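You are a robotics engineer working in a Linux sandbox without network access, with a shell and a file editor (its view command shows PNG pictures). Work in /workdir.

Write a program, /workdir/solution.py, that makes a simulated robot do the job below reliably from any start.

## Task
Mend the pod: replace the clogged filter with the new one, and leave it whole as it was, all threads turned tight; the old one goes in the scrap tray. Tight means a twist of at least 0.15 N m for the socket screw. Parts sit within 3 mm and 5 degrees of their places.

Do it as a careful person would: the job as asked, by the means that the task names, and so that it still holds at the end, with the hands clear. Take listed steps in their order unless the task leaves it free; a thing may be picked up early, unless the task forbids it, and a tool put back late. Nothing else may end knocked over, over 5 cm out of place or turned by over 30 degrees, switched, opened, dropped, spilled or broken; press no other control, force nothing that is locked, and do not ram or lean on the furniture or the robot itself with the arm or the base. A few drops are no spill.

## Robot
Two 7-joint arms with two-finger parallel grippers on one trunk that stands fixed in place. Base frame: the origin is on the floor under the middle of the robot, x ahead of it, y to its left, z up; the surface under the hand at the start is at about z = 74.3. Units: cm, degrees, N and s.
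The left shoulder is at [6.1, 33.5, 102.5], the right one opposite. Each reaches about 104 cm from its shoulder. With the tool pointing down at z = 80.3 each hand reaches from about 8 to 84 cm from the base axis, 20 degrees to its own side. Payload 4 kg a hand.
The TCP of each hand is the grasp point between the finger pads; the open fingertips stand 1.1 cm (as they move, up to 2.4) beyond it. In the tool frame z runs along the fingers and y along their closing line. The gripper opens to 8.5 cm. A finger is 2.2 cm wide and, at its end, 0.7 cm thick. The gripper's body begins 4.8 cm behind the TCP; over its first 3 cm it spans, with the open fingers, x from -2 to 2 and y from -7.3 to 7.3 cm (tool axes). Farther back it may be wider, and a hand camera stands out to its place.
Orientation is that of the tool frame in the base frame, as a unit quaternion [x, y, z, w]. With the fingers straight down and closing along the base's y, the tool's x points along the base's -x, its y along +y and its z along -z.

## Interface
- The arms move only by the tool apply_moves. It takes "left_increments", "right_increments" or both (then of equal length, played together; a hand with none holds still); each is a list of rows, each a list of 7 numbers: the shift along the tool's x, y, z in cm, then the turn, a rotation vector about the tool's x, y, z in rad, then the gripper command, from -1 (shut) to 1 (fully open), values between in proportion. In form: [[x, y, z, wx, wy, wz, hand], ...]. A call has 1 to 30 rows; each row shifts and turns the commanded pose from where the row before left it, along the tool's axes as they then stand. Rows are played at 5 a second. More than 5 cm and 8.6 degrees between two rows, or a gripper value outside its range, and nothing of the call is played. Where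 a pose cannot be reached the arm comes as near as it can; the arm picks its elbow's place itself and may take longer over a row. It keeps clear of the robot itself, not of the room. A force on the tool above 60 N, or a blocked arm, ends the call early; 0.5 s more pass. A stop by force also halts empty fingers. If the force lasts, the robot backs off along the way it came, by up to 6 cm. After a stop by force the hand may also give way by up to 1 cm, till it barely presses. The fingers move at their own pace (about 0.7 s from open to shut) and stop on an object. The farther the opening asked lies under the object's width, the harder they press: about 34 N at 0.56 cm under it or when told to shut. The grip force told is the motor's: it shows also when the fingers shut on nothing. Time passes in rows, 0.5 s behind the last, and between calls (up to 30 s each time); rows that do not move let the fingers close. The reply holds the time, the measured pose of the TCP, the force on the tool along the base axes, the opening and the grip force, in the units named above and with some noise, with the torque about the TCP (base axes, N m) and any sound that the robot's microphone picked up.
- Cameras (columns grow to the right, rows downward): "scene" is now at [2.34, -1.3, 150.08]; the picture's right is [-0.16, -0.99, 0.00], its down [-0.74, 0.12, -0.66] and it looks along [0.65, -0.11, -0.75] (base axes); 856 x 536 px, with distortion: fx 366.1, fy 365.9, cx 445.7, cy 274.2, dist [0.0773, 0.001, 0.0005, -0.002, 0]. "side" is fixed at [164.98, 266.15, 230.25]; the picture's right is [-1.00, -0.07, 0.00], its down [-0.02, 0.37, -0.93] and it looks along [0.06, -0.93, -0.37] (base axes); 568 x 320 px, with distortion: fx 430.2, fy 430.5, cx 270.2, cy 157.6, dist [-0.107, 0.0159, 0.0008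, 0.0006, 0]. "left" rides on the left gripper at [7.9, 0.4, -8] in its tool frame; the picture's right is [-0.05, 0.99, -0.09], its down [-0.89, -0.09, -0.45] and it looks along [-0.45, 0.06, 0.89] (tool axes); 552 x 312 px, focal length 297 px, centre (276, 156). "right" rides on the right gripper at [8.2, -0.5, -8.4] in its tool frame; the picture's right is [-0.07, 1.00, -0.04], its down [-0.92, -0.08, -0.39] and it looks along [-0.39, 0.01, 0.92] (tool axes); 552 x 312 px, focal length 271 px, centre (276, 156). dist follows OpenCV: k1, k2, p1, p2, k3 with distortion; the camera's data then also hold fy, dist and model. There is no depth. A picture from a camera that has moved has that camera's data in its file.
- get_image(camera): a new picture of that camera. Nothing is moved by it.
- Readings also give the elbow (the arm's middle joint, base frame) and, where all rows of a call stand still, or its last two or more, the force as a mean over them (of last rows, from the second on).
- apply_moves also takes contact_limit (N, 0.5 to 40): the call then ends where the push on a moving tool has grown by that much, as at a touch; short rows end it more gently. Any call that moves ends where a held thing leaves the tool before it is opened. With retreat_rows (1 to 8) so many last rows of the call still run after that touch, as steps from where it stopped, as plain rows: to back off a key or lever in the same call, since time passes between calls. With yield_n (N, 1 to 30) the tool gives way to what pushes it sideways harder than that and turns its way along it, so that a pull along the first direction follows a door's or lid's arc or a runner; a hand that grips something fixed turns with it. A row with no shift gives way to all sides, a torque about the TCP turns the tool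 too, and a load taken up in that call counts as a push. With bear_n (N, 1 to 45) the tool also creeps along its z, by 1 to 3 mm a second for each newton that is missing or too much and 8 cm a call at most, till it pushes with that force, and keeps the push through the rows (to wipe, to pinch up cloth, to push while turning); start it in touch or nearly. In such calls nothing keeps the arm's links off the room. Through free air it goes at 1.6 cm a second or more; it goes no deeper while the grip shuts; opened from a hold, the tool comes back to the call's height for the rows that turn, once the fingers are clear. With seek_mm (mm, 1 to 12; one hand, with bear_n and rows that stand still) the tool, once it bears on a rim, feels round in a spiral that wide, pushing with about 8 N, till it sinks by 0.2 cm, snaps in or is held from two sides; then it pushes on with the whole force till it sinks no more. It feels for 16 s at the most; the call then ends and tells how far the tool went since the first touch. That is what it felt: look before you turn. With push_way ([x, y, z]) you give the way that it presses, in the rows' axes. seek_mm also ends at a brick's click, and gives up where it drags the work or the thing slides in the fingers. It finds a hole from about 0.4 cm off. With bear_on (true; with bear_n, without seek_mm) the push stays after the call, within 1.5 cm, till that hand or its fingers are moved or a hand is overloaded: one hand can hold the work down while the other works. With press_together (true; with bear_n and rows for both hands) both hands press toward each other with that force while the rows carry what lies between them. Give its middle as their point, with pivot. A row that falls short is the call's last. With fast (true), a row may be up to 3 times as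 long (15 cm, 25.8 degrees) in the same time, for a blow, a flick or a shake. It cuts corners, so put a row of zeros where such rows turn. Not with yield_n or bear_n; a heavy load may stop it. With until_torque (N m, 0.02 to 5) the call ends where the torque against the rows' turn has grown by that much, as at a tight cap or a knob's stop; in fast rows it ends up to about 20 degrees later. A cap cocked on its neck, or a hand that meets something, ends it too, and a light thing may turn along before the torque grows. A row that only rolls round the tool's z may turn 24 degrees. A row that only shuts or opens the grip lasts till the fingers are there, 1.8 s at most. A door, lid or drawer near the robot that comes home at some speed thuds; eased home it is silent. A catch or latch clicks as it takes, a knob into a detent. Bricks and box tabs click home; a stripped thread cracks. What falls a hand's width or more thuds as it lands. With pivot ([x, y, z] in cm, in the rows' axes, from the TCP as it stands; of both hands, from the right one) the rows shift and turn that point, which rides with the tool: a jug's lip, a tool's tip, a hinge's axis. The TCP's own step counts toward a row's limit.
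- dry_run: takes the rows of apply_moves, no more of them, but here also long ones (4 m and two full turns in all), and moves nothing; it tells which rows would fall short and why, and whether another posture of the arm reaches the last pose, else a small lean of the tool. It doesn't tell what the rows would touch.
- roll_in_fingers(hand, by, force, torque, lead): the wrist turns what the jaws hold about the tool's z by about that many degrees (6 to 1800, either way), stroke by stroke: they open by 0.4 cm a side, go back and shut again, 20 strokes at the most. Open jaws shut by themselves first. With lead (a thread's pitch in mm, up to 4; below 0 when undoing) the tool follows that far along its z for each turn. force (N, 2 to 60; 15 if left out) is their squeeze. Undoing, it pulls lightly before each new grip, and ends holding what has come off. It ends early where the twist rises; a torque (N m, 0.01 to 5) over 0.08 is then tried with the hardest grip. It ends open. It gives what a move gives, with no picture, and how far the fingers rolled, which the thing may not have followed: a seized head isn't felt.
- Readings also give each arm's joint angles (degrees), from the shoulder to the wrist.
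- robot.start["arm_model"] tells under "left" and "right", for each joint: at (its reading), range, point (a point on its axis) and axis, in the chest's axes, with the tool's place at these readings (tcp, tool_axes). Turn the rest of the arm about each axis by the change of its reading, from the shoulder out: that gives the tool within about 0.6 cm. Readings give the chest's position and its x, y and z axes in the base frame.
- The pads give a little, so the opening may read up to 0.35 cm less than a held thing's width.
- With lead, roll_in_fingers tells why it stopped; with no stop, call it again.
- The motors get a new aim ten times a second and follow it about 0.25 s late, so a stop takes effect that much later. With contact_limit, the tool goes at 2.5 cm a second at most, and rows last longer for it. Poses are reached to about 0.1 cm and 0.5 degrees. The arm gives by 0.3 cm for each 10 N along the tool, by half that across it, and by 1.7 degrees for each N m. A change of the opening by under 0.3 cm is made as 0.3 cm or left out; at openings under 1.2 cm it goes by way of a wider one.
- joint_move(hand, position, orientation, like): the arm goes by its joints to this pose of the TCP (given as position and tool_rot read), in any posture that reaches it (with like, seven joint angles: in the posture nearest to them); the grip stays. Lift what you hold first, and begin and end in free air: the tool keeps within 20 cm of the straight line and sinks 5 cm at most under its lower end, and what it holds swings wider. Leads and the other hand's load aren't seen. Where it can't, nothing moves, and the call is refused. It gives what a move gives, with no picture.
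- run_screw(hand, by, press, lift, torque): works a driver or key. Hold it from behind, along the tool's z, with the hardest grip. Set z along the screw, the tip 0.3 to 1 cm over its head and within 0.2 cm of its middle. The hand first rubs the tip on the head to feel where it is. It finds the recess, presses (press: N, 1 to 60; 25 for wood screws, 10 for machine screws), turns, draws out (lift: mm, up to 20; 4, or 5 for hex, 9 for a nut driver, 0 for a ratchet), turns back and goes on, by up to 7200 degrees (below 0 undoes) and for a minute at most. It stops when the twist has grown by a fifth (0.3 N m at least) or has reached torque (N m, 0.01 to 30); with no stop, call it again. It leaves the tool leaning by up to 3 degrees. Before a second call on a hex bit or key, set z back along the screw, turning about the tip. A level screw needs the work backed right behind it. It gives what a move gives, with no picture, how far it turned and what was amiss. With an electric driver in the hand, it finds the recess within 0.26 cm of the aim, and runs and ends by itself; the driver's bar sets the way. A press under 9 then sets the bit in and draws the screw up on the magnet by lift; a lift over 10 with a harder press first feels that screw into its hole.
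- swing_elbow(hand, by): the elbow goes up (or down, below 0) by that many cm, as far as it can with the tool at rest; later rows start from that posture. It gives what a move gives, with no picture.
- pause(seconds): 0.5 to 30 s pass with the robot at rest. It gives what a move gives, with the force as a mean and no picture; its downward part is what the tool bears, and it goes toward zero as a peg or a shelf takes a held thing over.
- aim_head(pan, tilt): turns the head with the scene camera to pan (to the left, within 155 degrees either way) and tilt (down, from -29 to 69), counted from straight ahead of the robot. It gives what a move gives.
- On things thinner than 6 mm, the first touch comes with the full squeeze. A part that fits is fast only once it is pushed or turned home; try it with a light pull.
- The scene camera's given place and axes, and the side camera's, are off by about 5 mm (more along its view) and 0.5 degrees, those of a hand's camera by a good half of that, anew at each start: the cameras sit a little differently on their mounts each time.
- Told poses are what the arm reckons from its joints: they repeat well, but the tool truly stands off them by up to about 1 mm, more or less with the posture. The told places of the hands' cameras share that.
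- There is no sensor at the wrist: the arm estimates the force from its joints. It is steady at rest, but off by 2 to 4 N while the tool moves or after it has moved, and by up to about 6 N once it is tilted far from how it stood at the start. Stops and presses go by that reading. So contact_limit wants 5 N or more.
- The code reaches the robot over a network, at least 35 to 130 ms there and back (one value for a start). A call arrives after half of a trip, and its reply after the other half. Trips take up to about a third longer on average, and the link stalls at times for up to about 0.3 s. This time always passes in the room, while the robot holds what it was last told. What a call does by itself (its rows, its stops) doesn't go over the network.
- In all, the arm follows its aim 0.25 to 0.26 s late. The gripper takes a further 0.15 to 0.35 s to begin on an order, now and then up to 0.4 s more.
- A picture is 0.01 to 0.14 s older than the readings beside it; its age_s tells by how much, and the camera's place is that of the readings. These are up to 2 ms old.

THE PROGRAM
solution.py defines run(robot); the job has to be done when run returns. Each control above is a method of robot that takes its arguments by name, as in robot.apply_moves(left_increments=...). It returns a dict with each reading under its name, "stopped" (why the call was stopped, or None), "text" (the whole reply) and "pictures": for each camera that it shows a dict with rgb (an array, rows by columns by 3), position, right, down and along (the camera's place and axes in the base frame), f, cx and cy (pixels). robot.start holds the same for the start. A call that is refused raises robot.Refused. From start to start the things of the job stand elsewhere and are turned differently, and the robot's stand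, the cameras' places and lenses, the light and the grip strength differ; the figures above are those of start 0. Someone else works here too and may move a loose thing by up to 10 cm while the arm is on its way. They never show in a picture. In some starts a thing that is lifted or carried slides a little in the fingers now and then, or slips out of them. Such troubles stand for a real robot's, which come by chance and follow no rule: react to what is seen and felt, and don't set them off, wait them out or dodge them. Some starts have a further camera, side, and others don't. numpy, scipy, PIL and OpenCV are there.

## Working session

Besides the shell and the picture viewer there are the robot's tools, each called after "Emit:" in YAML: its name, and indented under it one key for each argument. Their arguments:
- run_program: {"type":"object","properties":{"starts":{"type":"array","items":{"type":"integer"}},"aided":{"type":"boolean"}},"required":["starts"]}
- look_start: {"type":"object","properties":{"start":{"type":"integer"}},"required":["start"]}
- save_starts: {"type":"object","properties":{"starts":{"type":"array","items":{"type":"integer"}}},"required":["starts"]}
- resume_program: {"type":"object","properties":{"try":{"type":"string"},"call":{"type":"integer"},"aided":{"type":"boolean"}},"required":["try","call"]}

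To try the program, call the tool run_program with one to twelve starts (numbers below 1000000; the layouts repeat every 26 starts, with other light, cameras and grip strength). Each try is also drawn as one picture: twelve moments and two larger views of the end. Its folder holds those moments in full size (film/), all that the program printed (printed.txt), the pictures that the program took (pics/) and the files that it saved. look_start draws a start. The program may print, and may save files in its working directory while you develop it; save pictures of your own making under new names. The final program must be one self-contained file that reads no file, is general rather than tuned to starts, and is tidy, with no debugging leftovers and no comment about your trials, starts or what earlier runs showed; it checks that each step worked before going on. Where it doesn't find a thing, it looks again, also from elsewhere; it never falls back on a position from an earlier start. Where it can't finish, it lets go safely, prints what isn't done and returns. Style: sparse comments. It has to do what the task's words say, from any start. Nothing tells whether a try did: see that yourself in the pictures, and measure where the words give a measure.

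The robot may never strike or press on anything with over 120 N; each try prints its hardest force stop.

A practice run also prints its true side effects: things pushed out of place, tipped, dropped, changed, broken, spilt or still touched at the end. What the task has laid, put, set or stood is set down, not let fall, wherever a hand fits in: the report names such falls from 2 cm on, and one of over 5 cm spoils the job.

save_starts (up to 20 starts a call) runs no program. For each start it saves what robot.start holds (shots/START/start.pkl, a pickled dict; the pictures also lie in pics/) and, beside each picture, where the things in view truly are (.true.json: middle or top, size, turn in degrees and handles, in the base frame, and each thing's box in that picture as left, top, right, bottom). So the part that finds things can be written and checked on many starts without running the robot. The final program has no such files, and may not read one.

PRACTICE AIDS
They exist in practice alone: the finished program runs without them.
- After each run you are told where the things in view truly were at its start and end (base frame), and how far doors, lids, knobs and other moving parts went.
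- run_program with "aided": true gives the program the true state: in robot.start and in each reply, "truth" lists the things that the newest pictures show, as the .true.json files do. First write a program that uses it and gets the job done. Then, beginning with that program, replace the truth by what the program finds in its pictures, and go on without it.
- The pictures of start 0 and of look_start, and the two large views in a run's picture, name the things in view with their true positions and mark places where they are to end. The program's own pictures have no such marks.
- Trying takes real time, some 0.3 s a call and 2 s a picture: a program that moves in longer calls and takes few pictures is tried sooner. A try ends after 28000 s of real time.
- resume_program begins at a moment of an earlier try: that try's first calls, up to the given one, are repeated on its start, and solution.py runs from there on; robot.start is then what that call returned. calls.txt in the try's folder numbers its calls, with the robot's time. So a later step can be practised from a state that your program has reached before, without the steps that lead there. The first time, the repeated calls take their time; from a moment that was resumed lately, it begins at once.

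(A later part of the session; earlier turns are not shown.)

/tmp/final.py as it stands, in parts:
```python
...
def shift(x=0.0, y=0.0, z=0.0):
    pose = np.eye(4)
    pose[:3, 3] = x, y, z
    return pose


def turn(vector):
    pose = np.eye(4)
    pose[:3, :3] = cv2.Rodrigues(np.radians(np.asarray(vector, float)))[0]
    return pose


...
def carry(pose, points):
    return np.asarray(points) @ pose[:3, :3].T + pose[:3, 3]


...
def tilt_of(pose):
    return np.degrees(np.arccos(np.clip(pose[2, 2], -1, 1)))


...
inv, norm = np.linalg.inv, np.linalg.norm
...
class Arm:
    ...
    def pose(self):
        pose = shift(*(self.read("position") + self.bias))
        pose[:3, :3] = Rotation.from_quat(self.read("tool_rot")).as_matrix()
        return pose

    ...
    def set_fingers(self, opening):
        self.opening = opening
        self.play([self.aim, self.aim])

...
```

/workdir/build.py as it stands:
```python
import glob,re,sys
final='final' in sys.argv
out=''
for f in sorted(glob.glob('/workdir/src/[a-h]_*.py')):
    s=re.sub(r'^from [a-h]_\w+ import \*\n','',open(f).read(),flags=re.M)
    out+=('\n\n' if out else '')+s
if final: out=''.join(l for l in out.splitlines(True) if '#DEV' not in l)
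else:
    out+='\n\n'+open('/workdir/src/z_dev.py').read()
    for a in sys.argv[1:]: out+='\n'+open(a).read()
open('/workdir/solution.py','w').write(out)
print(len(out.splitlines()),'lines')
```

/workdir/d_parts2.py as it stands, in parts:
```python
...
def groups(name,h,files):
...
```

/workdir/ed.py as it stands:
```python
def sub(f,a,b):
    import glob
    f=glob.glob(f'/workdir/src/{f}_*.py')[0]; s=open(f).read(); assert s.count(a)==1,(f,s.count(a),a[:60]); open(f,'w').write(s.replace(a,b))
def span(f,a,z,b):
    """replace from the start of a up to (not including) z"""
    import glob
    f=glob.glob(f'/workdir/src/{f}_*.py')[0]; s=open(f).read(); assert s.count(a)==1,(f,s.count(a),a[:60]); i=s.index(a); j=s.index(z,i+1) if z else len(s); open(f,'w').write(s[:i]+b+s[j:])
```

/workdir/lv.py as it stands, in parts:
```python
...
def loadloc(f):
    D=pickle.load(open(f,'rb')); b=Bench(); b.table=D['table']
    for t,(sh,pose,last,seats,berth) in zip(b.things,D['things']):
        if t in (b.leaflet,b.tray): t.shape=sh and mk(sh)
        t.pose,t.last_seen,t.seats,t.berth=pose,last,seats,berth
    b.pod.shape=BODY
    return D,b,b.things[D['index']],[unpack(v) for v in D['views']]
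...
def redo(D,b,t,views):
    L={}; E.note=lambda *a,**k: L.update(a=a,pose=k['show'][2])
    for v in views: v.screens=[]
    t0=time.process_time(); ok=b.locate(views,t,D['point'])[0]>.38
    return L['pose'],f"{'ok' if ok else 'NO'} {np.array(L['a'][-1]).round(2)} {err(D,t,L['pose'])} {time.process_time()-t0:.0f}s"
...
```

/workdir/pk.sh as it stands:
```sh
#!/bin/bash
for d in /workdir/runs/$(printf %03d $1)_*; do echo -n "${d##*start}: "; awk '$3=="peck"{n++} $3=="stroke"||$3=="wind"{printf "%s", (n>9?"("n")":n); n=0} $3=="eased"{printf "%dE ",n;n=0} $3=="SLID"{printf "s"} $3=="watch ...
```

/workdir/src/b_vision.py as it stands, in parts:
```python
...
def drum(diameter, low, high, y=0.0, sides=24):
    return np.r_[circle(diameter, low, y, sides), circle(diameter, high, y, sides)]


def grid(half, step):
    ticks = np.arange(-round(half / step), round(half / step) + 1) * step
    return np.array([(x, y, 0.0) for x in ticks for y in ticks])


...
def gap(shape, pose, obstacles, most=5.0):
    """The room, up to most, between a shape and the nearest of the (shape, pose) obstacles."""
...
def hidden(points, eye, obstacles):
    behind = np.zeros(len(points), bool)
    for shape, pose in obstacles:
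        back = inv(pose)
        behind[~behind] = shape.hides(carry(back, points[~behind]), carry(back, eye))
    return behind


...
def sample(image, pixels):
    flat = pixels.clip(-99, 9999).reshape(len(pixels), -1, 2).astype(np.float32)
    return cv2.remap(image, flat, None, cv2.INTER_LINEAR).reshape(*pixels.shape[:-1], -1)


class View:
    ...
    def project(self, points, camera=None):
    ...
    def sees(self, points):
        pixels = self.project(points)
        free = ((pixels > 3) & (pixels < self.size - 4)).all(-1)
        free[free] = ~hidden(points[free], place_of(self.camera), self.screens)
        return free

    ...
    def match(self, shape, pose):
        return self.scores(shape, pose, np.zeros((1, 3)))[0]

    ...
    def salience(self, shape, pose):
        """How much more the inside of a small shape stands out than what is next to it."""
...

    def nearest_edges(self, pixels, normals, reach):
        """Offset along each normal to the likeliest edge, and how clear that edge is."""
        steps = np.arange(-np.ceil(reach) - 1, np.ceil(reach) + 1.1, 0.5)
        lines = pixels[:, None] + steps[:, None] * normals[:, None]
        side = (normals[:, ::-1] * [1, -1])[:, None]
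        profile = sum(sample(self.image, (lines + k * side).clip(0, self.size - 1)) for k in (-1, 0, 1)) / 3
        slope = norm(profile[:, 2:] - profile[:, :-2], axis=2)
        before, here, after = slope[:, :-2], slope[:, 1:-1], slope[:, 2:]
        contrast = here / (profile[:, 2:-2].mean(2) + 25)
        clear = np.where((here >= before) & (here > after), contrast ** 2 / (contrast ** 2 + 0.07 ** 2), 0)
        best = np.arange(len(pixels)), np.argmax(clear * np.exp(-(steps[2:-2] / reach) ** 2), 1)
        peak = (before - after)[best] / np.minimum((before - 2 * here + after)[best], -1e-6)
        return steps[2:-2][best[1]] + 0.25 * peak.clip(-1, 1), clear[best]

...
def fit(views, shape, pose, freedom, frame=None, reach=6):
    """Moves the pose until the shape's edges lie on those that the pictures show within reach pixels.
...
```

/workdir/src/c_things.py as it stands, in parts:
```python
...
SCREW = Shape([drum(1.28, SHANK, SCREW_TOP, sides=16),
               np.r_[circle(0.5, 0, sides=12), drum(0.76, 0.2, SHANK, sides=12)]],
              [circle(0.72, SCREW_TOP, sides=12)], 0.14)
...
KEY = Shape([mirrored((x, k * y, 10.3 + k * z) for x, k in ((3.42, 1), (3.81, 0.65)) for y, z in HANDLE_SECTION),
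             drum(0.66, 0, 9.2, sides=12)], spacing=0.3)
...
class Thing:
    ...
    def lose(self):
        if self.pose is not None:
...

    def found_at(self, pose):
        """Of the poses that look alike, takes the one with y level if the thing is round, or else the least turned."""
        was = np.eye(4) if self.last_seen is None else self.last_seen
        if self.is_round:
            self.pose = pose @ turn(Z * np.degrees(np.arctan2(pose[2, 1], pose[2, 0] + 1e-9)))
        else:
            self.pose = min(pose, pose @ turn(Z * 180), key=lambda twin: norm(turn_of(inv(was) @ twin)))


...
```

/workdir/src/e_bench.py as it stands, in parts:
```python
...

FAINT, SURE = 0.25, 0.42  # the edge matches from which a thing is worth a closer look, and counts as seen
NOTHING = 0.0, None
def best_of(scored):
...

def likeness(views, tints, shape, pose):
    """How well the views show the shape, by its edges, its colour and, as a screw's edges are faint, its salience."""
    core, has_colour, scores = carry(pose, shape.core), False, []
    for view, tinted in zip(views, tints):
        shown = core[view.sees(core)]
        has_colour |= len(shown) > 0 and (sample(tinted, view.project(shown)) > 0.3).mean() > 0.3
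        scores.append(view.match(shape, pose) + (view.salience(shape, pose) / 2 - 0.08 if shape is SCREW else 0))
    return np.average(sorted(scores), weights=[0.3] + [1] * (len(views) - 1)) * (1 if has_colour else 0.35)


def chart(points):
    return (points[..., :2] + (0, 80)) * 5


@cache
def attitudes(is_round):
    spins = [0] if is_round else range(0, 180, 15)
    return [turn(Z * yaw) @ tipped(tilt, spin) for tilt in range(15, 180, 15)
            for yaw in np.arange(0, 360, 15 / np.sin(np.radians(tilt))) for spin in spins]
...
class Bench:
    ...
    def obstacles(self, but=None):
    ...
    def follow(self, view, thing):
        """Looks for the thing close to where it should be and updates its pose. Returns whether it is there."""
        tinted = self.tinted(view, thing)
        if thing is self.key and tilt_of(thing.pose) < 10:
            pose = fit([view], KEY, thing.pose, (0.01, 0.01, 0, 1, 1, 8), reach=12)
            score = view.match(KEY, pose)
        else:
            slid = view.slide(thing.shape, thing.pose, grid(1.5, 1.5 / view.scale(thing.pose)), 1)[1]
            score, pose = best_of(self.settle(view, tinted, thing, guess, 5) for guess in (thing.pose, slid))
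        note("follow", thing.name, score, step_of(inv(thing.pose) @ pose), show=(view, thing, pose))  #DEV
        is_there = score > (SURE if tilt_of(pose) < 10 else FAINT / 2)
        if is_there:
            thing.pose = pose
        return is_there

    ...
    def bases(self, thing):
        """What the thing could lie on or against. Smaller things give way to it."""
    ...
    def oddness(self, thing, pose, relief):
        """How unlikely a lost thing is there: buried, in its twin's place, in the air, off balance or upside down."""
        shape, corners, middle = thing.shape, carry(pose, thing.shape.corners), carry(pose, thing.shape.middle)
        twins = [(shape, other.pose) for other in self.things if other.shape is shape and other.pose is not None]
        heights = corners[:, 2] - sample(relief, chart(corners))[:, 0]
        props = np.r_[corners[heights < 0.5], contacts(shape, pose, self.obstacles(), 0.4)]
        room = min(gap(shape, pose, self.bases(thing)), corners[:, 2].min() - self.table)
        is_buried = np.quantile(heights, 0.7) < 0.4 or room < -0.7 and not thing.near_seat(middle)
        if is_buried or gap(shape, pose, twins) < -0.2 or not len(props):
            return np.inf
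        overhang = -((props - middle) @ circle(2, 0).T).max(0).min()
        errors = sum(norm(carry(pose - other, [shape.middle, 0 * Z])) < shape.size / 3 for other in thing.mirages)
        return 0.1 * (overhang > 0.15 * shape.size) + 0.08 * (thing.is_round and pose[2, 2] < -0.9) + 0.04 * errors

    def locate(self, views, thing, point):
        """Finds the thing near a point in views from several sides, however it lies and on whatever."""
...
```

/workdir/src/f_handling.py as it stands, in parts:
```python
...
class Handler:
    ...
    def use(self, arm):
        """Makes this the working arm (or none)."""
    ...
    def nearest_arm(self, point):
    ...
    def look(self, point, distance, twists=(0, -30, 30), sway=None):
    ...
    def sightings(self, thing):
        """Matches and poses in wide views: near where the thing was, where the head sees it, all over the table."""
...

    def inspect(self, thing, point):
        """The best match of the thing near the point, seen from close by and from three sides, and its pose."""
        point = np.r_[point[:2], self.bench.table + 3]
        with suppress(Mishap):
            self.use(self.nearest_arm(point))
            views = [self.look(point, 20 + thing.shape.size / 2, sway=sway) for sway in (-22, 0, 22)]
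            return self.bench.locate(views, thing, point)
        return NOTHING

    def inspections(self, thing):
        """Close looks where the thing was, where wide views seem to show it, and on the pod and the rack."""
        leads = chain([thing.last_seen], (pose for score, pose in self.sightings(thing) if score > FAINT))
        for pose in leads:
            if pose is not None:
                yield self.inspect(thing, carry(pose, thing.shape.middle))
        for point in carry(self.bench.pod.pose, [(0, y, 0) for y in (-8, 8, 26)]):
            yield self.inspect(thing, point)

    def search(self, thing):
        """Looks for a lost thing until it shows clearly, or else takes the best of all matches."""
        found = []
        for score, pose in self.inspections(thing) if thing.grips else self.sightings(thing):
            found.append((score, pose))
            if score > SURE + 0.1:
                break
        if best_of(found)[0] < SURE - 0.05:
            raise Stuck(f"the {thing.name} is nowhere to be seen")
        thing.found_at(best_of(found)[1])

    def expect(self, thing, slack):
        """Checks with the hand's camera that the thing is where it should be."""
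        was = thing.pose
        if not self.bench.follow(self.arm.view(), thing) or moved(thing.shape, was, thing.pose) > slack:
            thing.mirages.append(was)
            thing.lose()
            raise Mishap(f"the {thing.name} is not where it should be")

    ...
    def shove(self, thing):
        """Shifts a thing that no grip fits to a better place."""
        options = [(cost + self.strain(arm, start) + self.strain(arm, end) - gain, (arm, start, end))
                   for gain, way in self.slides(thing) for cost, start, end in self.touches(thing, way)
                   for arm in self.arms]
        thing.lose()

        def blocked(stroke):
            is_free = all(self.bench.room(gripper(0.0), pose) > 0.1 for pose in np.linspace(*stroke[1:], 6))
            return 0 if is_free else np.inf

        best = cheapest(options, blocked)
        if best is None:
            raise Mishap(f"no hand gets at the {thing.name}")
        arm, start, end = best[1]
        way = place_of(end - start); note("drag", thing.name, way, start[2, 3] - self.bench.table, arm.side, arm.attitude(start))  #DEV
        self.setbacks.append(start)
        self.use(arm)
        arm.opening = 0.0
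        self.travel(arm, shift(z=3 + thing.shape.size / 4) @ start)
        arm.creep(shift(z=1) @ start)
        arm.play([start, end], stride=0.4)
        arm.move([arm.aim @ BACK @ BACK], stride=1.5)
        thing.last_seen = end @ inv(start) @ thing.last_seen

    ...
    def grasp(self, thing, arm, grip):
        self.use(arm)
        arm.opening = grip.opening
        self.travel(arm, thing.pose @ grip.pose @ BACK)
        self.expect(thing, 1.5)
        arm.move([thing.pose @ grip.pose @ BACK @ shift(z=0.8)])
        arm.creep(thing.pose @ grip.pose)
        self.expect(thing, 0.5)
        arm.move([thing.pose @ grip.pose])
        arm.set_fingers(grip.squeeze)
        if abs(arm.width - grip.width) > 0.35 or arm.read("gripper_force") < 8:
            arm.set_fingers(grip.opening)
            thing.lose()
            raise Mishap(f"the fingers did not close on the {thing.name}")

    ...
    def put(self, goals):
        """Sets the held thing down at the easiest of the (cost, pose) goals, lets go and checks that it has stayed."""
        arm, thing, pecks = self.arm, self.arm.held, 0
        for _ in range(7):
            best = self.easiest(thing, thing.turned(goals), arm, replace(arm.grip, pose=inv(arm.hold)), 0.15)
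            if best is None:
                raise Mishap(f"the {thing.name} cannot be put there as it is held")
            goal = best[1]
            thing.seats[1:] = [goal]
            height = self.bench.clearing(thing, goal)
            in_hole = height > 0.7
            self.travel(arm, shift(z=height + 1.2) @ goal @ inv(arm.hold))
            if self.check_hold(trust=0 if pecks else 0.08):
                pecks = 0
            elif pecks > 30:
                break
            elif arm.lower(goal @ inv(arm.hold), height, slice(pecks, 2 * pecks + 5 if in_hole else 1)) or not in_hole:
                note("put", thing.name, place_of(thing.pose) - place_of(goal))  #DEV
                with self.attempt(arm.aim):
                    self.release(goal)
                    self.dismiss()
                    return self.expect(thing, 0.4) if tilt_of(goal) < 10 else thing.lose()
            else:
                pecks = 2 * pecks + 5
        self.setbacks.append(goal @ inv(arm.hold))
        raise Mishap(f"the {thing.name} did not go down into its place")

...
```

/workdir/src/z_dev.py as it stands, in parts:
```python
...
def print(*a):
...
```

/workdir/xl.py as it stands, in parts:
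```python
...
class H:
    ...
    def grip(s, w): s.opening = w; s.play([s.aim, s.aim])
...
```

View /workdir/pics/a.png

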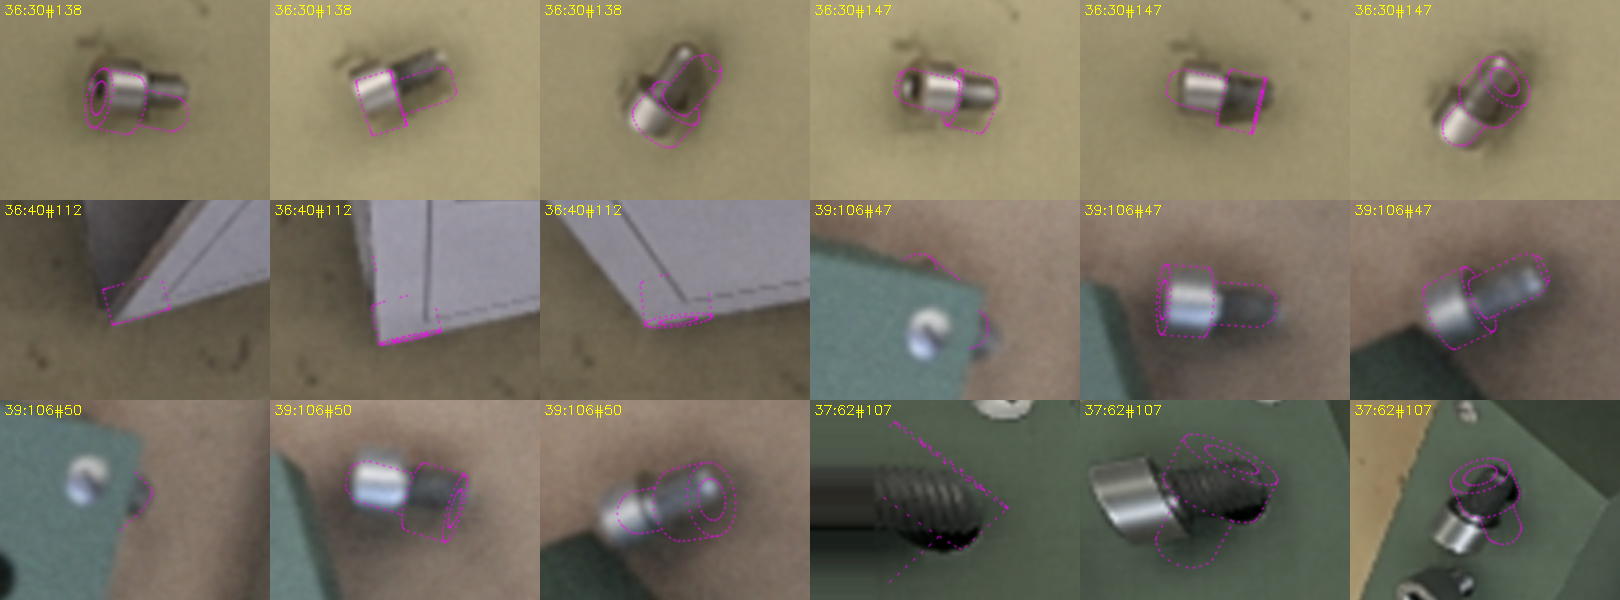

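```bash
cd /workdir && python3 - <<'E'
from ed import *
sub('b','''    def nearest_edges(self''','''    def contrast(self, bright, dark):
        """How clearly (-1 to 1) the first points show brighter than the second ones."""
        shown = [points[self.sees(points)] for points in (bright, dark)]
        if min(map(len, shown)) < 6:
            return 0.0
        first, second = (sample(self.image, self.project(points)).mean() + 25 for points in shown)
        return np.tanh(4 * np.log(first / second))

    def nearest_edges(self''')
E
cat ed.py; cat > t21.py <<'E'
import sys,glob,re; from lv import *
HEAD=np.concatenate([drum(d,1.5,1.9,sides=8) for d in (0.4,0.9)]); SH=np.concatenate([drum(0.4,a,b,sides=6) for a,b in((0.35,0.8),(0.5,0.65))])
rows=[]
for l in open('allloc.txt'):
    m=re.match(r'(\d+):(\d+)#(\d+) (\S+) (\d+) (?:ok|NO) \[(.*?)\] (.*?) (\d+)s$',l)
    D,b,t,views=loadloc(f'runs/0{m[1]}_start{m[2]}/s{m[3]}.pkl'); p=D['pose']
    if p is None: continue
    for v in views: v.screens=v.hands+b.obstacles(but=t)
    e=err(D,t,p); mm=re.match(r'err ([\d.]+) tilt (\d+)/(\d+)',e)
    good=bool(mm and float(mm[1])<0.4 and abs(int(mm[2])-int(mm[3]))<10)
    c=[v.contrast(carry(p,HEAD),carry(p,SH)) for v in views]
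    rows.append((good,round(np.mean(c),2),round(tilt_of(p)),f'{m[1]}:{m[2]}#{m[3]}'))
print('true',sorted([r[1:3] for r in rows if r[0]]))
print('false',sorted([r[1] for r in rows if not r[0]]))
E
export OMP_NUM_THREADS=1 OPENBLAS_NUM_THREADS=1; python3 t21.py | sed 's/np.float64//g; s/(\(-\?[0-9.]*\))/\1/g'
```

```text
def sub(f,a,b):
    import glob
    f=glob.glob(f'/workdir/src/{f}_*.py')[0]; s=open(f).read(); assert s.count(a)==1,(f,s.count(a),a[:60]); open(f,'w').write(s.replace(a,b))
def span(f,a,z,b):
    """replace from the start of a up to (not including) z"""
    import glob
    f=glob.glob(f'/workdir/src/{f}_*.py')[0]; s=open(f).read(); assert s.count(a)==1,(f,s.count(a),a[:60]); i=s.index(a); j=s.index(z,i+1) if z else len(s); open(f,'w').write(s[:i]+b+s[j:])
true [(np.float32-0.04, 1), (0.0, 0), (0.0, 3), (0.0, 8), (0.0, 9), (0.06, 0), (np.float320.07, 0), (np.float320.08, 4), (np.float320.12, 0), (np.float320.13, 76), (np.float320.19, 0), (np.float320.19, 2), (0.23, 2), (np.float320.23, 70), (0.28, 3), (np.float320.35, 76), (np.float320.37, 76), (np.float320.37, 92), (np.float320.38, 87), (np.float320.4, 76), (np.float320.41, 76), (0.42, 0), (0.43, 86), (np.float320.43, 5), (np.float320.44, 0), (np.float320.45, 76), (np.float320.45, 76), (np.float320.47, 1), (0.47, 86), (0.48, 2), (0.49, 87), (np.float320.53, 0), (np.float320.53, 4), (0.54, 87), (np.float320.57, 4), (np.float320.57, 76), (np.float320.57, 76), (0.57, 98), (np.float320.6, 0), (np.float320.6, 76), (np.float320.61, 76), (np.float320.65, 76), (0.65, 88), (0.65, 91), (0.66, 76), (0.66, 87), (0.66, 87), (0.66, 89), (np.float320.67, 0), (np.float320.67, 0), (np.float320.68, 76), (np.float320.69, 76), (np.float320.72, 76), (np.float320.73, 76), (np.float320.74, 88), (np.float320.78, 76), (np.float320.79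, 76), (np.float320.8, 22), (np.float320.81, 91), (np.float320.82, 89), (np.float320.82, 91), (np.float320.86, 76), (np.float320.87, 76), (np.float320.87, 91), (np.float320.87, 92), (np.float320.88, 90), (np.float320.89, 76), (np.float320.89, 88), (np.float320.89, 90), (np.float320.91, 76), (np.float320.91, 76), (np.float320.91, 88), (np.float320.92, 76), (np.float320.93, 76), (np.float320.94, 76), (np.float320.97, 76), (np.float320.98, 76), (np.float320.99, 76)]
false [np.float32-0.86, np.float32-0.73, np.float32-0.71, np.float32-0.65, np.float32-0.58, np.float32-0.53, -0.5, -0.41, -0.34, np.float32-0.33, np.float32-0.3, -0.29, np.float32-0.23, np.float32-0.06, np.float32-0.03, 0.0, 0.0, 0.0, 0.0, 0.0, 0.04, 0.33, 0.33, np.float320.39, np.float320.46, np.float320.46, np.float320.46, np.float320.5, 0.66, np.float320.77, np.float320.79, np.float320.8, np.float320.9, np.float320.9, np.float320.9, np.float320.92, np.float320.92, np.float320.92]
```

```bash
cd /workdir && python3 - <<'E'
from ed import *
span('e','def likeness(','def chart(','''def likeness(views, tints, shape, pose):
    """How well the views show the shape, by its edges and its colour.

    A screw's edges are faint, so it also has to stand out, and its head has to be brighter than its shank.
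    """
    core, has_colour, scores = carry(pose, shape.core), False, []
    for view, tinted in zip(views, tints):
        shown = core[view.sees(core)]
        has_colour |= len(shown) > 0 and (sample(tinted, view.project(shown)) > 0.3).mean() > 0.3
        scores.append(view.match(shape, pose) + (view.salience(shape, pose) / 2 - 0.08 if shape is SCREW else 0))
    score = np.average(sorted(scores), weights=[0.3] + [1] * (len(views) - 1))
    if shape is SCREW and abs(pose[2, 2]) < 0.9:
        head, shank = carry(pose, drum(0.7, 1.5, 1.9)), carry(pose, drum(0.4, 0.4, 0.8))
        score -= 0.25 * max(0, 0.35 - np.mean([view.contrast(head, shank) for view in views]))
    return score * (1 if has_colour else 0.35)


''')
E
export OMP_NUM_THREADS=1 OPENBLAS_NUM_THREADS=1; cp allloc.txt allloc_prev.txt; python3 lv.py 36:30 138 147 36:40 112 39:106 47 50 37:62 107 re=1 s=3 crop=90x66 c=6
```

```text
36:30 138 ok [0.59 0.6  0.61 0.62] err 0.42 tilt 90/89 15s
36:30 147 ok [0.51 0.52 0.53 0.54] err 0.41 tilt 90/89 12s
36:40 112 ok [0.35 0.36 0.37 0.44] err 20.03 tilt 76/0 12s
39:106 47 ok [0.36 0.37 0.38 0.39] err 0.21 tilt 76/89 12s
39:106 50 ok [0.39 0.41 0.42 0.45] err 0.07 tilt 86/89 12s
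37:62 107 NO [0.34 0.35 0.36 0.38] err 0.23 tilt 76/67 15s
```

View /workdir/pics/a.png

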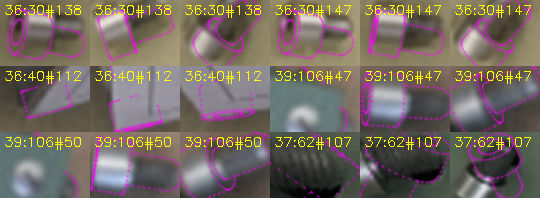

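```bash
cd /workdir && python3 - <<'E'
from ed import *
span('f','    def inspect(self','    def search(self','''    def inspect(self, thing, point):
        """The best match of the thing near the point, seen from close by and from three sides, and its pose."""
        around, screens = point + grid(0.5, 0.5), self.bench.obstacles()
        sways = min((-22, 0, 22), (-2, 15, 32), (-32, -15, 2), key=lambda sways: np.sum(
            [hidden(around, point + carry(turn(X * sway), 20 * Z), screens) for sway in sways]))
        point = np.r_[point[:2], self.bench.table + 3]
        with suppress(Mishap):
            self.use(self.nearest_arm(point))
            views = [self.look(point, 20 + thing.shape.size / 2, sway=sway) for sway in sways]
            return self.bench.locate(views, thing, point)
        return NOTHING

    def inspections(self, thing):
        """Close looks where the thing was, wherever other looks seem to show it, and on the pod and the rack."""
        sighted = (pose for score, pose in self.sightings(thing) if score > FAINT)
        visited = []
        for pose in chain([thing.last_seen], sighted, (self.bench.pod.pose @ shift(y=y) for y in (-8, 8, 26))):
            while pose is not None and all(norm(carry(pose - other, thing.shape.middle)) > 0.7 for other in visited):
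                visited.append(pose)
                score, pose = self.inspect(thing, carry(pose, thing.shape.middle))
                yield score, pose
                if score < LIKELY:
                    break

''')
sub('f','if best_of(found)[0] < SURE - 0.05:','if best_of(found)[0] < LIKELY:')
sub('e','FAINT, SURE = 0.25, 0.42  # the edge matches from which a thing is worth a closer look, and counts as seen','FAINT, LIKELY, SURE = 0.25, 0.33, 0.42  # the matches that are worth a closer look, worth a try, and count as seen')
sub('e','+ 0.04 * errors','+ 0.07 * errors')
sub('c','''    def found_at(self''','''    def miss(self, pose):
        self.mirages.append(pose)
        self.lose()

    def found_at(self''')
sub('f','''            thing.mirages.append(was)
            thing.lose()
''','''            thing.miss(was)
''')
sub('f','''                   for arm in self.arms]
        thing.lose()
''','''                   for arm in self.arms]
        thing.miss(thing.pose)
''')
sub('f','''            arm.set_fingers(grip.opening)
            thing.lose()
''','''            arm.set_fingers(grip.opening)
            thing.miss(thing.pose)
''')
E
export OMP_NUM_THREADS=1 OPENBLAS_NUM_THREADS=1
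cat > t22.py <<'E'
from lv import *
for f in ('runs/036_start40/s112.pkl',):
    D,b,t,views=loadloc(f); pose,txt=redo(D,b,t,views)
    print(txt,gap(t.shape,pose,b.bases(t)), carry(inv(b.leaflet.pose),carry(pose,t.shape.middle)), b.leaflet.shape.corners[:2])
E
python3 t22.py; for s in 90 93 104; do grep -B6 -m1 "hex key is not" runs/039_start$s/log.txt | cut -c1-170; echo; done; grep -B5 -m1 "could not be turned" runs/039_start111/log.txt | cut -c1-250
```

```text
ok [0.35 0.36 0.37 0.44] err 20.03 tilt 76/0 13s -0.6890061655013151 [0.23523939 8.62880518 0.74460453] [[  0.         -35.32743461   0.        ]
 [  0.           9.04214125   0.        ]]
743 1075.6 watch 10.21 [[50.63 -0.99 0.00] 34.27 -120.05] [0.00 0.97 -0.26] [0.13 -0.99 0.00]
747 1083.5 reg 0.87 [-0.03 0.06 0.17]
747 1083.5 reg 0.87 [0.03 -0.01 0.01]
747 1083.5 gauge [0.70 0.60] [0.03 -0.00 -0.07 -0.18] ERR [-0.08 -0.04 -0.13] yaw 7.6/7.0 tilt 0.4/0 #96
760 1095.0 put hex key [-0.01 0.02 -0.01]
766 1106.1 follow hex key 0.73 [0.00 0.00 0.00 -1.96 1.34 -0.09] ERR [-0.06 0.02 -0.14] yaw 7.5/7.0 tilt 2.4/2 #97
PRINT 766 Trying again: the hex key is not where it should be.

168 331.7 watch 10.50 [[50.31 -13.91 0.00] 47.91 -113.97] [0.00 0.97 -0.26] [0.12 -0.99 -0.00]
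172 340.0 reg 0.86 [-0.07 0.01 0.06]
172 340.0 reg 0.93 [-0.01 -0.01 0.04]
172 340.0 gauge [0.69 0.71] [-0.14 -0.02 -0.03 0.14] ERR [-0.03 -0.08 -0.05] yaw 6.8/7.0 tilt 0.2/0 #31
185 351.6 put hex key [0.04 0.05 0.08]
191 363.4 follow hex key 0.72 [-0.00 0.00 0.00 -1.59 -1.25 0.10] ERR [-0.05 -0.03 -0.10] yaw 6.9/7.0 tilt 2.0/2 #32
PRINT 191 Trying again: the hex key is not where it should be.

401 586.3 watch 10.12 [[44.33 -8.02 0.00] 22.38 -91.56] [0.00 0.91 -0.42] [-0.17 -0.99 -0.00]
404 592.6 reg 0.87 [0.09 0.05 0.13]
404 592.6 reg 0.89 [-0.03 0.00 0.01]
404 592.6 gauge [0.79 0.80] [-0.07 0.08 0.04 0.40] ERR [-0.01 -0.03 0.01] yaw -9.7/-10.0 tilt 0.4/0 #63
417 603.6 put hex key [0.00 0.03 0.04]
422 612.8 follow hex key 0.39 [-0.00 0.00 0.00 -0.21 -0.09 -0.19] ERR [-0.02 -0.21 -0.09] yaw -10.0/-10.0 tilt 0.2/2 #64
PRINT 422 Trying again: the hex key is not where it should be.

142 262.5 reg 0.88 [0.02 0.01 -0.01]
142 262.5 reg 0.72 [0.11 -0.17 0.00]
142 262.5 gauge [0.60 0.70] [-0.07 0.03 0.05 0.63] ERR [-0.03 0.06 0.15] yaw -135.2/225.0 tilt 0.5/0 #27
145 270.5 peck False 0.11 0.48 [0.00 0.00] [0.07 0.10 0.16]
146 272.1 reply undo [stopped in row 4 (left hand): the torque grew by the amount asked; the commanded pose is now the measured one]
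PRINT 146 Trying again: the key could not be turned.
```

```bash
cd /workdir && python3 - <<'E'
from ed import *
sub('e','''            pose = fit([view], KEY, thing.pose, (0.01, 0.01, 0, 1, 1, 8), reach=12)
            score = view.match(KEY, pose)
''','''            fits = [fit([view], KEY, thing.pose @ turn(lean), (0.01, 0.01, 0, 1, 1, 8), reach=9) for lean in grid(2, 2)]
            score, pose = best_of((view.match(KEY, pose), pose) for pose in fits)
''')
sub('f','''                    return self.expect(thing, 0.4) if tilt_of(goal) < 10 else thing.lose()''','''                    return self.expect(thing, 0.8 if thing.shape is KEY else 0.4) if tilt_of(goal) < 10 else thing.lose()''')
sub('e','room < -0.7 and not','room < -min(0.7, shape.size / 5) and not')
E
awk '$1>=128&&$1<=150' runs/039_start111/trace.txt | cut -c1-190; awk '{n=($1=="PRINT")?$2:$1} n>=100&&n<=230' runs/039_start111/log.txt | grep -E "peck|stroke|PRINT" | cut -c1-150; awk '$1>=136&&$1<=152' runs/039_start111/truth.txt | tr '|' '\n' | grep -E "socscr|hexkey" | head -20
```

```text
128 228.4 move seat l [65.89 21.44 92.71] d [0.00 0.09 0.08] [-0.01 0.08 -0.08] F [0.2, 0.4, -1.5] 0.02 w 2.16 32.5 [-13, 65, -77, 56, 61, 94, 94] 
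129 229.3 seat undo l [65.90 21.36 91.89] d [0.01 0.01 0.11] [-0.01 0.08 -0.08] F [-0.2, -0.4, 0.1] 0.04 w 2.16 33.5 [-13, 65, -76, 56, 62, 93, 94] 
130 235.8 undo drive l [65.78 21.22 91.95] d [0.14 -0.18 0.12] [-0.56 -0.12 0.28] F [-1.1, -1.8, 0.0] 0.15 w 2.16 32.6 [-3, 51, -34, 58, 27, 78, -136] 
131 237.2 draw_out finish_stroke l [65.65 21.49 94.04] d [0.01 0.08 0.03] [-0.09 -0.02 -0.05] F [-0.4, 0.0, -2.8] 0.17 w 2.16 33.0 [-3, 50, -35, 56, 27, 81, -131] 
132 241.8 move swing l [65.91 21.35 94.02] d [0.02 -0.00 0.01] [0.19 -0.09 0.03] F [-1.0, 0.5, -2.1] 0.18 w 2.16 32.8 [-12, 64, -78, 54, 62, 96, 95] 
135 243.1 move seat l [65.95 21.39 92.77] d [0.06 0.08 0.02] [0.25 -0.00 0.18] F [-1.4, -0.3, -1.5] 0.1 w 2.16 32.3 [-13, 65, -77, 55, 62, 94, 94] 
136 244.1 seat undo l [65.95 21.37 92.37] d [0.06 0.06 0.47] [-0.32 -0.12 -0.33] F [-2.5, 0.8, 4.6] 0.13 w 2.16 32.8 [-13, 65, -77, 56, 62, 94, 94] 
137 249.8 rub seat l [65.96 21.36 91.95] d [0.07 0.05 0.05] [-0.39 0.35 -0.18] F [-0.4, 1.6, 1.0] 0.02 w 2.16 33.2 [-13, 66, -77, 56, 62, 94, 94] 
138 256.3 undo drive l [65.67 21.32 91.98] d [0.07 -0.08 0.03] [-0.71 -0.38 0.12] F [-0.7, -1.3, -1.7] 0.15 w 2.16 32.0 [-4, 51, -36, 58, 28, 78, -136] 
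139 257.9 draw_out finish_stroke l [65.63 21.46 94.21] d [0.04 0.05 0.08] [-0.26 -0.11 -0.05] F [-0.7, 1.3, -1.9] -0.03 w 2.16 33.1 [-4, 50, -37, 56, 28, 81, -131] 
140 262.5 move swing l [65.87 21.34 94.12] d [-0.03 0.05 -0.01] [-0.15 0.07 -0.23] F [-1.4, 1.0, -1.7] -0.09 w 2.16 32.9 [-12, 64, -78, 54, 62, 96, 95] 
143 263.8 move seat l [65.90 21.32 92.76] d [-0.01 -0.02 -0.02] [-0.24 0.02 -0.08] F [-1.4, 0.0, -1.5] -0.08 w 2.16 32.4 [-13, 65, -78, 55, 62, 95, 94] 
144 264.7 seat undo l [65.97 21.33 92.37] d [0.06 -0.01 0.44] [-0.14 0.07 -0.18] F [-3.0, 1.1, 4.1] -0.06 w 2.16 32.8 [-13, 66, -79, 55, 63, 95, 94] 
145 270.5 rub seat l [65.95 21.36 92.00] d [0.04 0.02 0.07] [-0.03 0.11 -0.18] F [-0.8, 0.8, -0.1] 0.11 w 2.16 32.6 [-13, 66, -78, 55, 62, 94, 94] 
146 272.1 undo drive l [65.98 21.52 91.96] d [0.07 -0.05 -0.02] [0.22 0.14 -63.50] F [-0.8, 0.3, -1.1] -0.33 w 2.81 32.8 [-13, 65, -76, 56, 60, 92, 74] ['stopped in row 4 (left hand): the to
147 273.2 creep recover l [66.06 21.49 92.52] d [0.08 -0.03 -1.44] [-0.20 -0.53 0.58] F [-0.2, 0.2, 2.3] 0.11 w 2.16 33.0 [-13, 64, -76, 56, 60, 92, 74] ["stopped in row 3 (left hand): the f
148 273.9 creep recover l [66.03 21.47 92.52] d [-0.01 -0.03 -0.40] [0.19 0.12 -0.00] F [1.1, 0.5, -0.1] 0.11 w 2.16 32.9 [-13, 64, -75, 56, 60, 92, 73] 
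149 274.7 creep recover l [66.03 21.45 92.52] d [-0.05 -0.03 0.30] [0.29 0.19 -0.00] F [-0.9, 1.6, 10.7] 0.12 w 2.16 32.9 [-13, 64, -75, 56, 60, 92, 74] 
150 280.2 move travel r [36.37 -50.43 111.81] d [-0.08 -0.04 -0.01] [0.14 0.09 -0.02] F [-0.9, -0.4, 2.3] 0.0 w 8.53 0.1 [-29, 5, 1, 88, 0, 87, 0] 
101 171.5 peck True 0.00 0.45 [-0.05 0.18] [0.00 0.00 0.16]
102 176.7 stroke 0.40 0.00 [3.50 -3.20 -3.10] [-0.32 -0.13 -0.09]
108 184.9 peck False 0.45 0.45 [0.00 0.00] [-0.08 0.03 0.16]
109 191.4 stroke 0.40 0.50 [1.10 -1.30 -1.30] [-0.29 -0.11 -0.04]
115 199.6 peck False 0.48 0.48 [0.00 0.00] [0.02 0.08 0.16]
116 206.2 stroke 0.40 1.17 [0.90 -3.50 -1.00] [-0.19 0.06 0.02]
122 214.4 peck False 0.41 0.41 [0.00 0.00] [0.06 0.09 0.16]
123 221.2 stroke 0.34 1.83 [-0.20 -2.80 0.10] [-0.43 -0.29 0.11]
129 229.3 peck False 0.44 0.44 [0.00 0.00] [0.07 0.10 0.16]
130 235.8 stroke 0.38 2.50 [-1.10 -1.80 0.00] [-0.52 0.02 0.15]
137 249.8 peck False 0.08 0.50 [0.00 0.00] [0.07 0.11 0.16]
138 256.3 stroke 0.46 3.17 [-0.70 -1.30 -1.70] [-0.40 -0.25 0.15]
145 270.5 peck False 0.11 0.48 [0.00 0.00] [0.07 0.10 0.16]
PRINT 146 Trying again: the key could not be turned.
 socscr [65.80 21.30 80.80] y13.0 t0 
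 socscr [68.00 8.90 80.30] y-80.0 t0 
 hexkey [65.80 21.40 89.20] y135.0 t0 
 socscr [65.80 21.30 80.80] y13.0 t0 
 socscr [68.00 8.90 80.30] y-80.0 t0 
 hexkey [65.80 21.40 89.20] y135.0 t0 
```

```bash
cd /workdir && python3 build.py && python3 -c "import solution"
```

```text
2024 lines
```

Emit:
run_program:
  starts: [104,106,108,112,113,114]
  aided: true

```text
start 104: the program ran to its end; ended at 1738 s after 1327 calls; force stops 0; side effects: none; picture: runs/040_start104/film.png
truly, at the start (base frame, cm): new filter middle [67.8, -27.1, 75.8], turned -43.0 degrees; suction plate middle [69.9, -2.7, 82.1], turned -100.0 degrees; socket screw middle [71.0, 3.5, 81.0], turned -100.0 degrees; socket screw middle [68.8, -8.9, 81.0], turned -100.0 degrees; scrap tray top [58.6, -19.1, 74.7], turned 148.0 degrees; scrap tray middle [58.6, -19.1, 75.7], turned 148.0 degrees; tee handle hex key middle [74.6, 27.4, 80.6], turned -100.0 degrees
truly, at the end (base frame, cm): suction plate middle [69.9, -2.7, 82.1], turned -100.0 degrees; clogged filter middle [58.6, -19.1, 76.2], turned -121.0 degrees; scrap tray top [58.6, -19.1, 74.7], turned 148.0 degrees
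Trying again: the key has shifted in the fingers.
Trying again: the touch valve slipped out of the fingers.
Trying again: the suction plate slipped out of the fingers.
Trying again: the key has shifted in the fingers.
The pod is mended.
t 1737.6 calls 1327 cpu 113

start 106: the program ran to its end; ended at 1320 s after 929 calls; force stops 0; side effects: none; picture: runs/040_start106/film.png
truly, at the start (base frame, cm): new filter middle [79.1, -7.3, 76.2], turned 169.0 degrees; suction plate middle [68.0, 16.4, 82.5], turned -75.0 degrees; socket screw middle [66.4, 22.5, 81.4], turned -75.0 degrees; socket screw middle [69.6, 10.3, 81.4], turned -75.0 degrees; scrap tray top [68.5, -17.6, 75.1], turned -71.0 degrees; tee handle hex key middle [59.8, 45.8, 81.0], turned -75.0 degrees; scrap tray middle [68.5, -17.6, 76.2], turned -71.0 degrees
truly, at the end (base frame, cm): new filter middle [68.0, 16.3, 80.8], turned -150.0 degrees; suction plate middle [68.0, 16.4, 82.5], turned -75.0 degrees; socket screw middle [66.4, 22.5, 81.4], turned -27.0 degrees; socket screw middle [69.6, 10.3, 81.4], turned 5.0 degrees; clogged filter middle [68.4, -17.6, 76.6], turned -102.0 degrees; scrap tray top [68.5, -17.5, 75.1], turned -71.0 degrees; tee handle hex key middle [59.8, 45.7, 81.0], turned -75.0 degrees
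Trying again: the socket screw does not come away.
Trying again: the socket screw does not come away.
The pod is mended.
t 1319.8 calls 929 cpu 61

start 108: the program ran to its end; ended at 1090 s after 783 calls; force stops 0; side effects: none; picture: runs/040_start108/film.png
truly, at the start (base frame, cm): new filter middle [53.7, 17.2, 75.6], turned 99.0 degrees; suction plate middle [67.8, 22.1, 81.9], turned -83.0 degrees; socket screw middle [67.0, 28.3, 80.8], turned -83.0 degrees; socket screw middle [68.6, 15.8, 80.8], turned -83.0 degrees; scrap tray top [83.6, -0.2, 74.5], turned -8.0 degrees; tee handle hex key middle [63.4, 52.3, 80.4], turned -83.0 degrees
truly, at the end (base frame, cm): new filter middle [67.8, 22.1, 80.2], turned 77.0 degrees; suction plate middle [67.8, 22.1, 81.9], turned -83.0 degrees; socket screw middle [68.6, 15.8, 80.8], turned -67.0 degrees; clogged filter middle [83.7, -0.2, 76.0], turned -128.0 degrees; scrap tray top [83.6, -0.2, 74.5], turned -8.0 degrees; tee handle hex key middle [63.4, 52.3, 80.4], turned -83.0 degrees
The pod is mended.
t 1090.2 calls 783 cpu 52

start 112: the program ran to its end; ended at 1035 s after 758 calls; force stops 0; side effects: none; picture: runs/040_start112/film.png
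truly, at the start (base frame, cm): new filter middle [53.4, 16.5, 76.0], turned 65.0 degrees; suction plate middle [66.6, 20.6, 82.4], turned -88.0 degrees; socket screw middle [66.4, 26.9, 81.3], turned -88.0 degrees; socket screw middle [66.9, 14.3, 81.3], turned -88.0 degrees; scrap tray top [65.4, -2.0, 75.0], turned 47.0 degrees; tee handle hex key middle [65.1, 51.1, 80.8], turned -88.0 degrees
truly, at the end (base frame, cm): new filter middle [66.7, 20.6, 80.6], turned 36.0 degrees; suction plate middle [66.6, 20.6, 82.4], turned -88.0 degrees; socket screw middle [66.4, 26.9, 81.3], turned -33.0 degrees; socket screw middle [66.9, 14.3, 81.3], turned -54.0 degrees; clogged filter middle [65.3, -2.0, 76.5], turned -72.0 degrees; scrap tray top [65.4, -2.0, 75.0], turned 47.0 degrees; tee handle hex key middle [65.1, 51.2, 80.8], turned -88.0 degrees
The pod is mended.
t 1035.3 calls 758 cpu 53

start 113: the program ran to its end; ended at 1455 s after 1140 calls; force stops 0; side effects: none; picture: runs/040_start113/film.png
truly, at the start (base frame, cm): new filter middle [75.4, 12.7, 75.4], turned 131.0 degrees; touch valve middle [68.4, -3.3, 82.3], turned -95.0 degrees; suction plate middle [68.4, -3.3, 81.7], turned -95.0 degrees; socket screw middle [68.9, 3.0, 80.6], turned -95.0 degrees; socket screw middle [67.9, -9.6, 80.6], turned -95.0 degrees; scrap tray top [68.3, -26.5, 74.3], turned -69.0 degrees; tee handle hex key middle [70.4, 27.2, 80.2], turned -95.0 degrees; scrap tray middle [68.3, -26.5, 75.3], turned -69.0 degrees
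truly, at the end (base frame, cm): new filter middle [68.4, -3.3, 80.0], turned 98.0 degrees; suction plate middle [68.4, -3.3, 81.7], turned -95.0 degrees; socket screw middle [68.9, 3.0, 80.6], turned -101.0 degrees; socket screw middle [67.9, -9.6, 80.6], turned -43.0 degrees; clogged filter middle [68.4, -26.4, 75.8], turned -159.0 degrees; scrap tray top [68.4, -26.5, 74.3], turned -69.0 degrees
Trying again: the suction plate is not where it should be.
The pod is mended.
t 1454.9 calls 1140 cpu 79

start 114: the program ran to its end; ended at 1388 s after 1114 calls; force stops 0; side effects: none; picture: runs/040_start114/film.png
truly, at the start (base frame, cm): new filter middle [64.3, 1.4, 75.6], turned 146.0 degrees; suction plate middle [70.6, -9.2, 81.9], turned -98.0 degrees; socket screw middle [71.5, -3.0, 80.8], turned -98.0 degrees; socket screw middle [69.6, -15.4, 80.8], turned -98.0 degrees; scrap tray top [58.2, -42.0, 74.5], turned -119.0 degrees; tee handle hex key middle [74.5, 21.0, 80.4], turned -98.0 degrees
truly, at the end (base frame, cm): new filter middle [70.6, -9.2, 80.2], turned 167.0 degrees; suction plate middle [70.6, -9.2, 81.9], turned -98.0 degrees; socket screw middle [71.5, -3.0, 80.8], turned -18.0 degrees; socket screw middle [69.6, -15.4, 80.8], turned 125.0 degrees; clogged filter middle [58.2, -42.0, 76.0], turned -148.0 degrees; scrap tray top [58.2, -42.0, 74.5], turned -119.0 degrees; scrap tray middle [58.2, -42.0, 75.6], turned -119.0 degrees
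The pod is mended.
t 1387.9 calls 1114 cpu 74
```

```bash
cd /workdir && ./pk.sh 40; for s in 106 113; do grep -B4 -A1 "PRINT.*Trying" runs/040_start$s/log.txt | cut -c1-170; echo; done
```

```text
104:  K32: w111111111111[!146]  w K31: w1 w11111111111111111111111111 w S17: S18: P18: V18:[!500]  K18: K18: F18: F18: K18: P18:[!633]  P19: S18: S18: K31: w911111[!878]  w K31: w111111E  w211111111111111111111112E  w[!1324] [!1327] 
106:  K49: w1111111 w1111211 w S38:r S35:[!245]  K49: w1 wr S35:[!327]  K49: w1 w S39: P38: V29: F28: F29: V28: P38: S29: S37: K49: w1111111E  w1111111E  w[!928] [!929] 
108:  K34: w1111111 w1111111 w S19: S23: P27:s V19: F19: F20: V22: P26: S20: S24: K34: w1111121E  w2111111E  wr[!782] [!783] 
112:  K68: w1111111 w1111111 w S40: S39: P39: V33: F32: F39:r V32: P40: S38: S38: K68: w211111E  w1111111E  w[!757] [!758] 
113:  K51: w1111111111111 w21111111111111111111111111 w S29: S28: P30: V30:s F29: F24:r V30:[!540]  P30: S29: S29:rr K51: w1111111111111E  w1111111111111111111111111E  w[!1137] [!1140] 
114:  K86: w1111111111111 w11111111111111111111111111 w S34: S35: P42: V36: F33: F36:rr V34: P42: S43: S39: K86: w1111111111111E  w11111111111111111111111111E  w[!1111] [!1114] 
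230 420.7 taken 1.30 35.20 ERR [-0.01 0.05 -0.12] yaw -75.6/125.0 tilt 0.0/0
231 422.2 reply creep [stopped in row 4 (left hand): the force on the tool changed by as much as was asked; the commanded pose now lies on the row's line, as far along as
234 425.2 reply creep [stopped in row 4 (left hand): the force on the tool changed by as much as was asked; the commanded pose now lies on the row's line, as far along as
237 428.2 reply creep [stopped in row 5 (left hand): the force on the tool changed by as much as was asked; the commanded pose now lies on the row's line, as far along as
PRINT 245 Trying again: the socket screw does not come away.
246 438.2 key plan 4.59 [[0.29 -0.30 0.00] 13.12 2.18]
--
312 536.9 taken 1.30 35.10 ERR [-0.02 0.07 -0.12] yaw -75.2/-55.0 tilt 0.0/0
313 538.8 reply creep [stopped in row 5 (left hand): the force on the tool changed by as much as was asked; the commanded pose now lies on the row's line, as far along as
316 541.9 reply creep [stopped in row 5 (left hand): the force on the tool changed by as much as was asked; the commanded pose now lies on the row's line, as far along as
319 545.0 reply creep [stopped in row 5 (left hand): the force on the tool changed by as much as was asked; the commanded pose now lies on the row's line, as far along as
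PRINT 327 Trying again: the socket screw does not come away.
328 556.1 key plan 4.59 [[0.14 -0.01 0.00] 13.18 1.88]

534 771.5 STEP fit the suction plate
537 774.1 follow touch valve 0.80 [-0.09 -0.06 0.00 0.00 0.00 -0.00] ERR [-0.15 0.01 -0.02] yaw -34.8/-5.0 tilt 0.0/0 #89
537 774.1 plan suction plate right [0.00 59.54] [0.00 59.75] [68.39 -3.27 79.98] 0.00 0.00 5.20
540 785.0 follow suction plate 0.03 [-1.26 0.79 0.00 0.00 0.00 1.38] ERR [1.26 -5.56 -0.07] yaw -3.5/-4.0 tilt 0.0/0 #90
PRINT 540 Trying again: the suction plate is not where it should be.
547 795.3 locate suction plate 853 0 [0.43 0.47 0.89 0.94] ERR [-0.05 0.04 -0.07] yaw -3.7/-4.0 tilt 0.0/0 #91
```

```bash
cd /workdir && awk '$1>=85&&$1<=400' runs/040_start106/truth.txt | python3 -c "
import sys,re
last=None
for l in sys.stdin:
    m=re.search(r'socscr \[69\.\d+ 10\.\d+ ([\d.]+)\] y(\S+) t(\d+)',l)
    if m and m.groups()!=last: last=m.groups(); print(l.split()[0],*last,end=' | ')
"; echo; awk '{n=($1=="PRINT")?$2:$1} n>=90&&n<=400' runs/040_start106/log.txt | grep -E "peck|stroke|PRINT" | cut -c1-110
```

```text
85 81.40 -75.0 0 | 126 81.50 135.0 0 | 133 81.60 15.0 0 | 140 81.70 -105.0 0 | 147 81.80 135.0 0 | 154 81.80 136.0 0 | 161 81.90 15.0 0 | 168 81.90 21.0 0 | 178 81.90 35.0 0 | 280 81.90 -145.0 0 | 362 81.90 38.0 0 | 390 81.90 37.0 0 | 
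95 184.5 peck False 0.48 0.48 [0.00 0.00] [0.08 -0.02 0.15]
96 191.1 stroke 0.40 3.17 [-0.90 -2.20 -1.40] [0.40 -0.09 -0.07]
102 199.3 peck False 0.46 0.46 [0.00 0.00] [0.08 -0.00 0.15]
103 202.1 stroke 0.46 3.83 [0.70 -2.00 -0.90] [0.29 -0.59 0.06]
122 228.3 peck True 0.34 0.34 [0.00 0.00] [0.00 0.00 0.32]
123 234.9 stroke 0.58 0.00 [-1.00 1.20 -2.90] [0.44 -0.07 0.09]
129 243.8 peck False 0.71 0.71 [0.00 0.00] [0.06 -0.06 0.32]
130 250.4 stroke 0.50 0.67 [-1.00 1.60 -0.10] [0.40 -0.10 0.05]
136 259.1 peck False 0.64 0.64 [0.00 0.00] [0.06 -0.09 0.32]
137 265.7 stroke 0.52 1.33 [-0.80 1.10 -1.90] [0.60 -0.41 -0.04]
143 274.8 peck False 0.51 0.51 [0.00 0.00] [0.02 -0.10 0.32]
144 281.5 stroke 0.46 2.00 [-0.30 1.20 -1.10] [0.61 -0.27 0.02]
151 296.3 peck False 0.23 0.25 [0.00 0.00] [0.04 -0.10 0.32]
157 300.8 peck False 0.57 0.57 [-0.07 0.07] [0.04 -0.10 0.32]
158 307.5 stroke 0.49 2.67 [-0.40 -0.20 -0.90] [0.45 -0.29 0.07]
164 317.2 peck False 0.42 0.42 [0.00 0.00] [0.02 -0.09 0.32]
165 323.8 stroke 0.26 3.33 [-0.30 -2.90 -0.80] [0.32 -0.43 0.09]
171 333.6 peck False 0.46 0.46 [0.00 0.00] [0.03 -0.09 0.32]
172 335.7 stroke 0.44 4.00 [-0.10 -1.80 -0.20] [0.12 -0.46 0.10]
PRINT 245 Trying again: the socket screw does not come away.
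273 473.1 peck False 0.48 0.48 [0.00 0.00] [0.00 0.00 0.07]
274 478.3 stroke 0.41 3.56 [-1.20 2.40 2.30] [0.57 -0.30 -0.04]
PRINT 327 Trying again: the socket screw does not come away.
355 591.0 peck False 0.44 0.44 [0.00 0.00] [0.00 0.00 0.08]
356 596.2 stroke 0.39 3.56 [0.70 0.80 -1.10] [0.34 -0.25 0.10]
```

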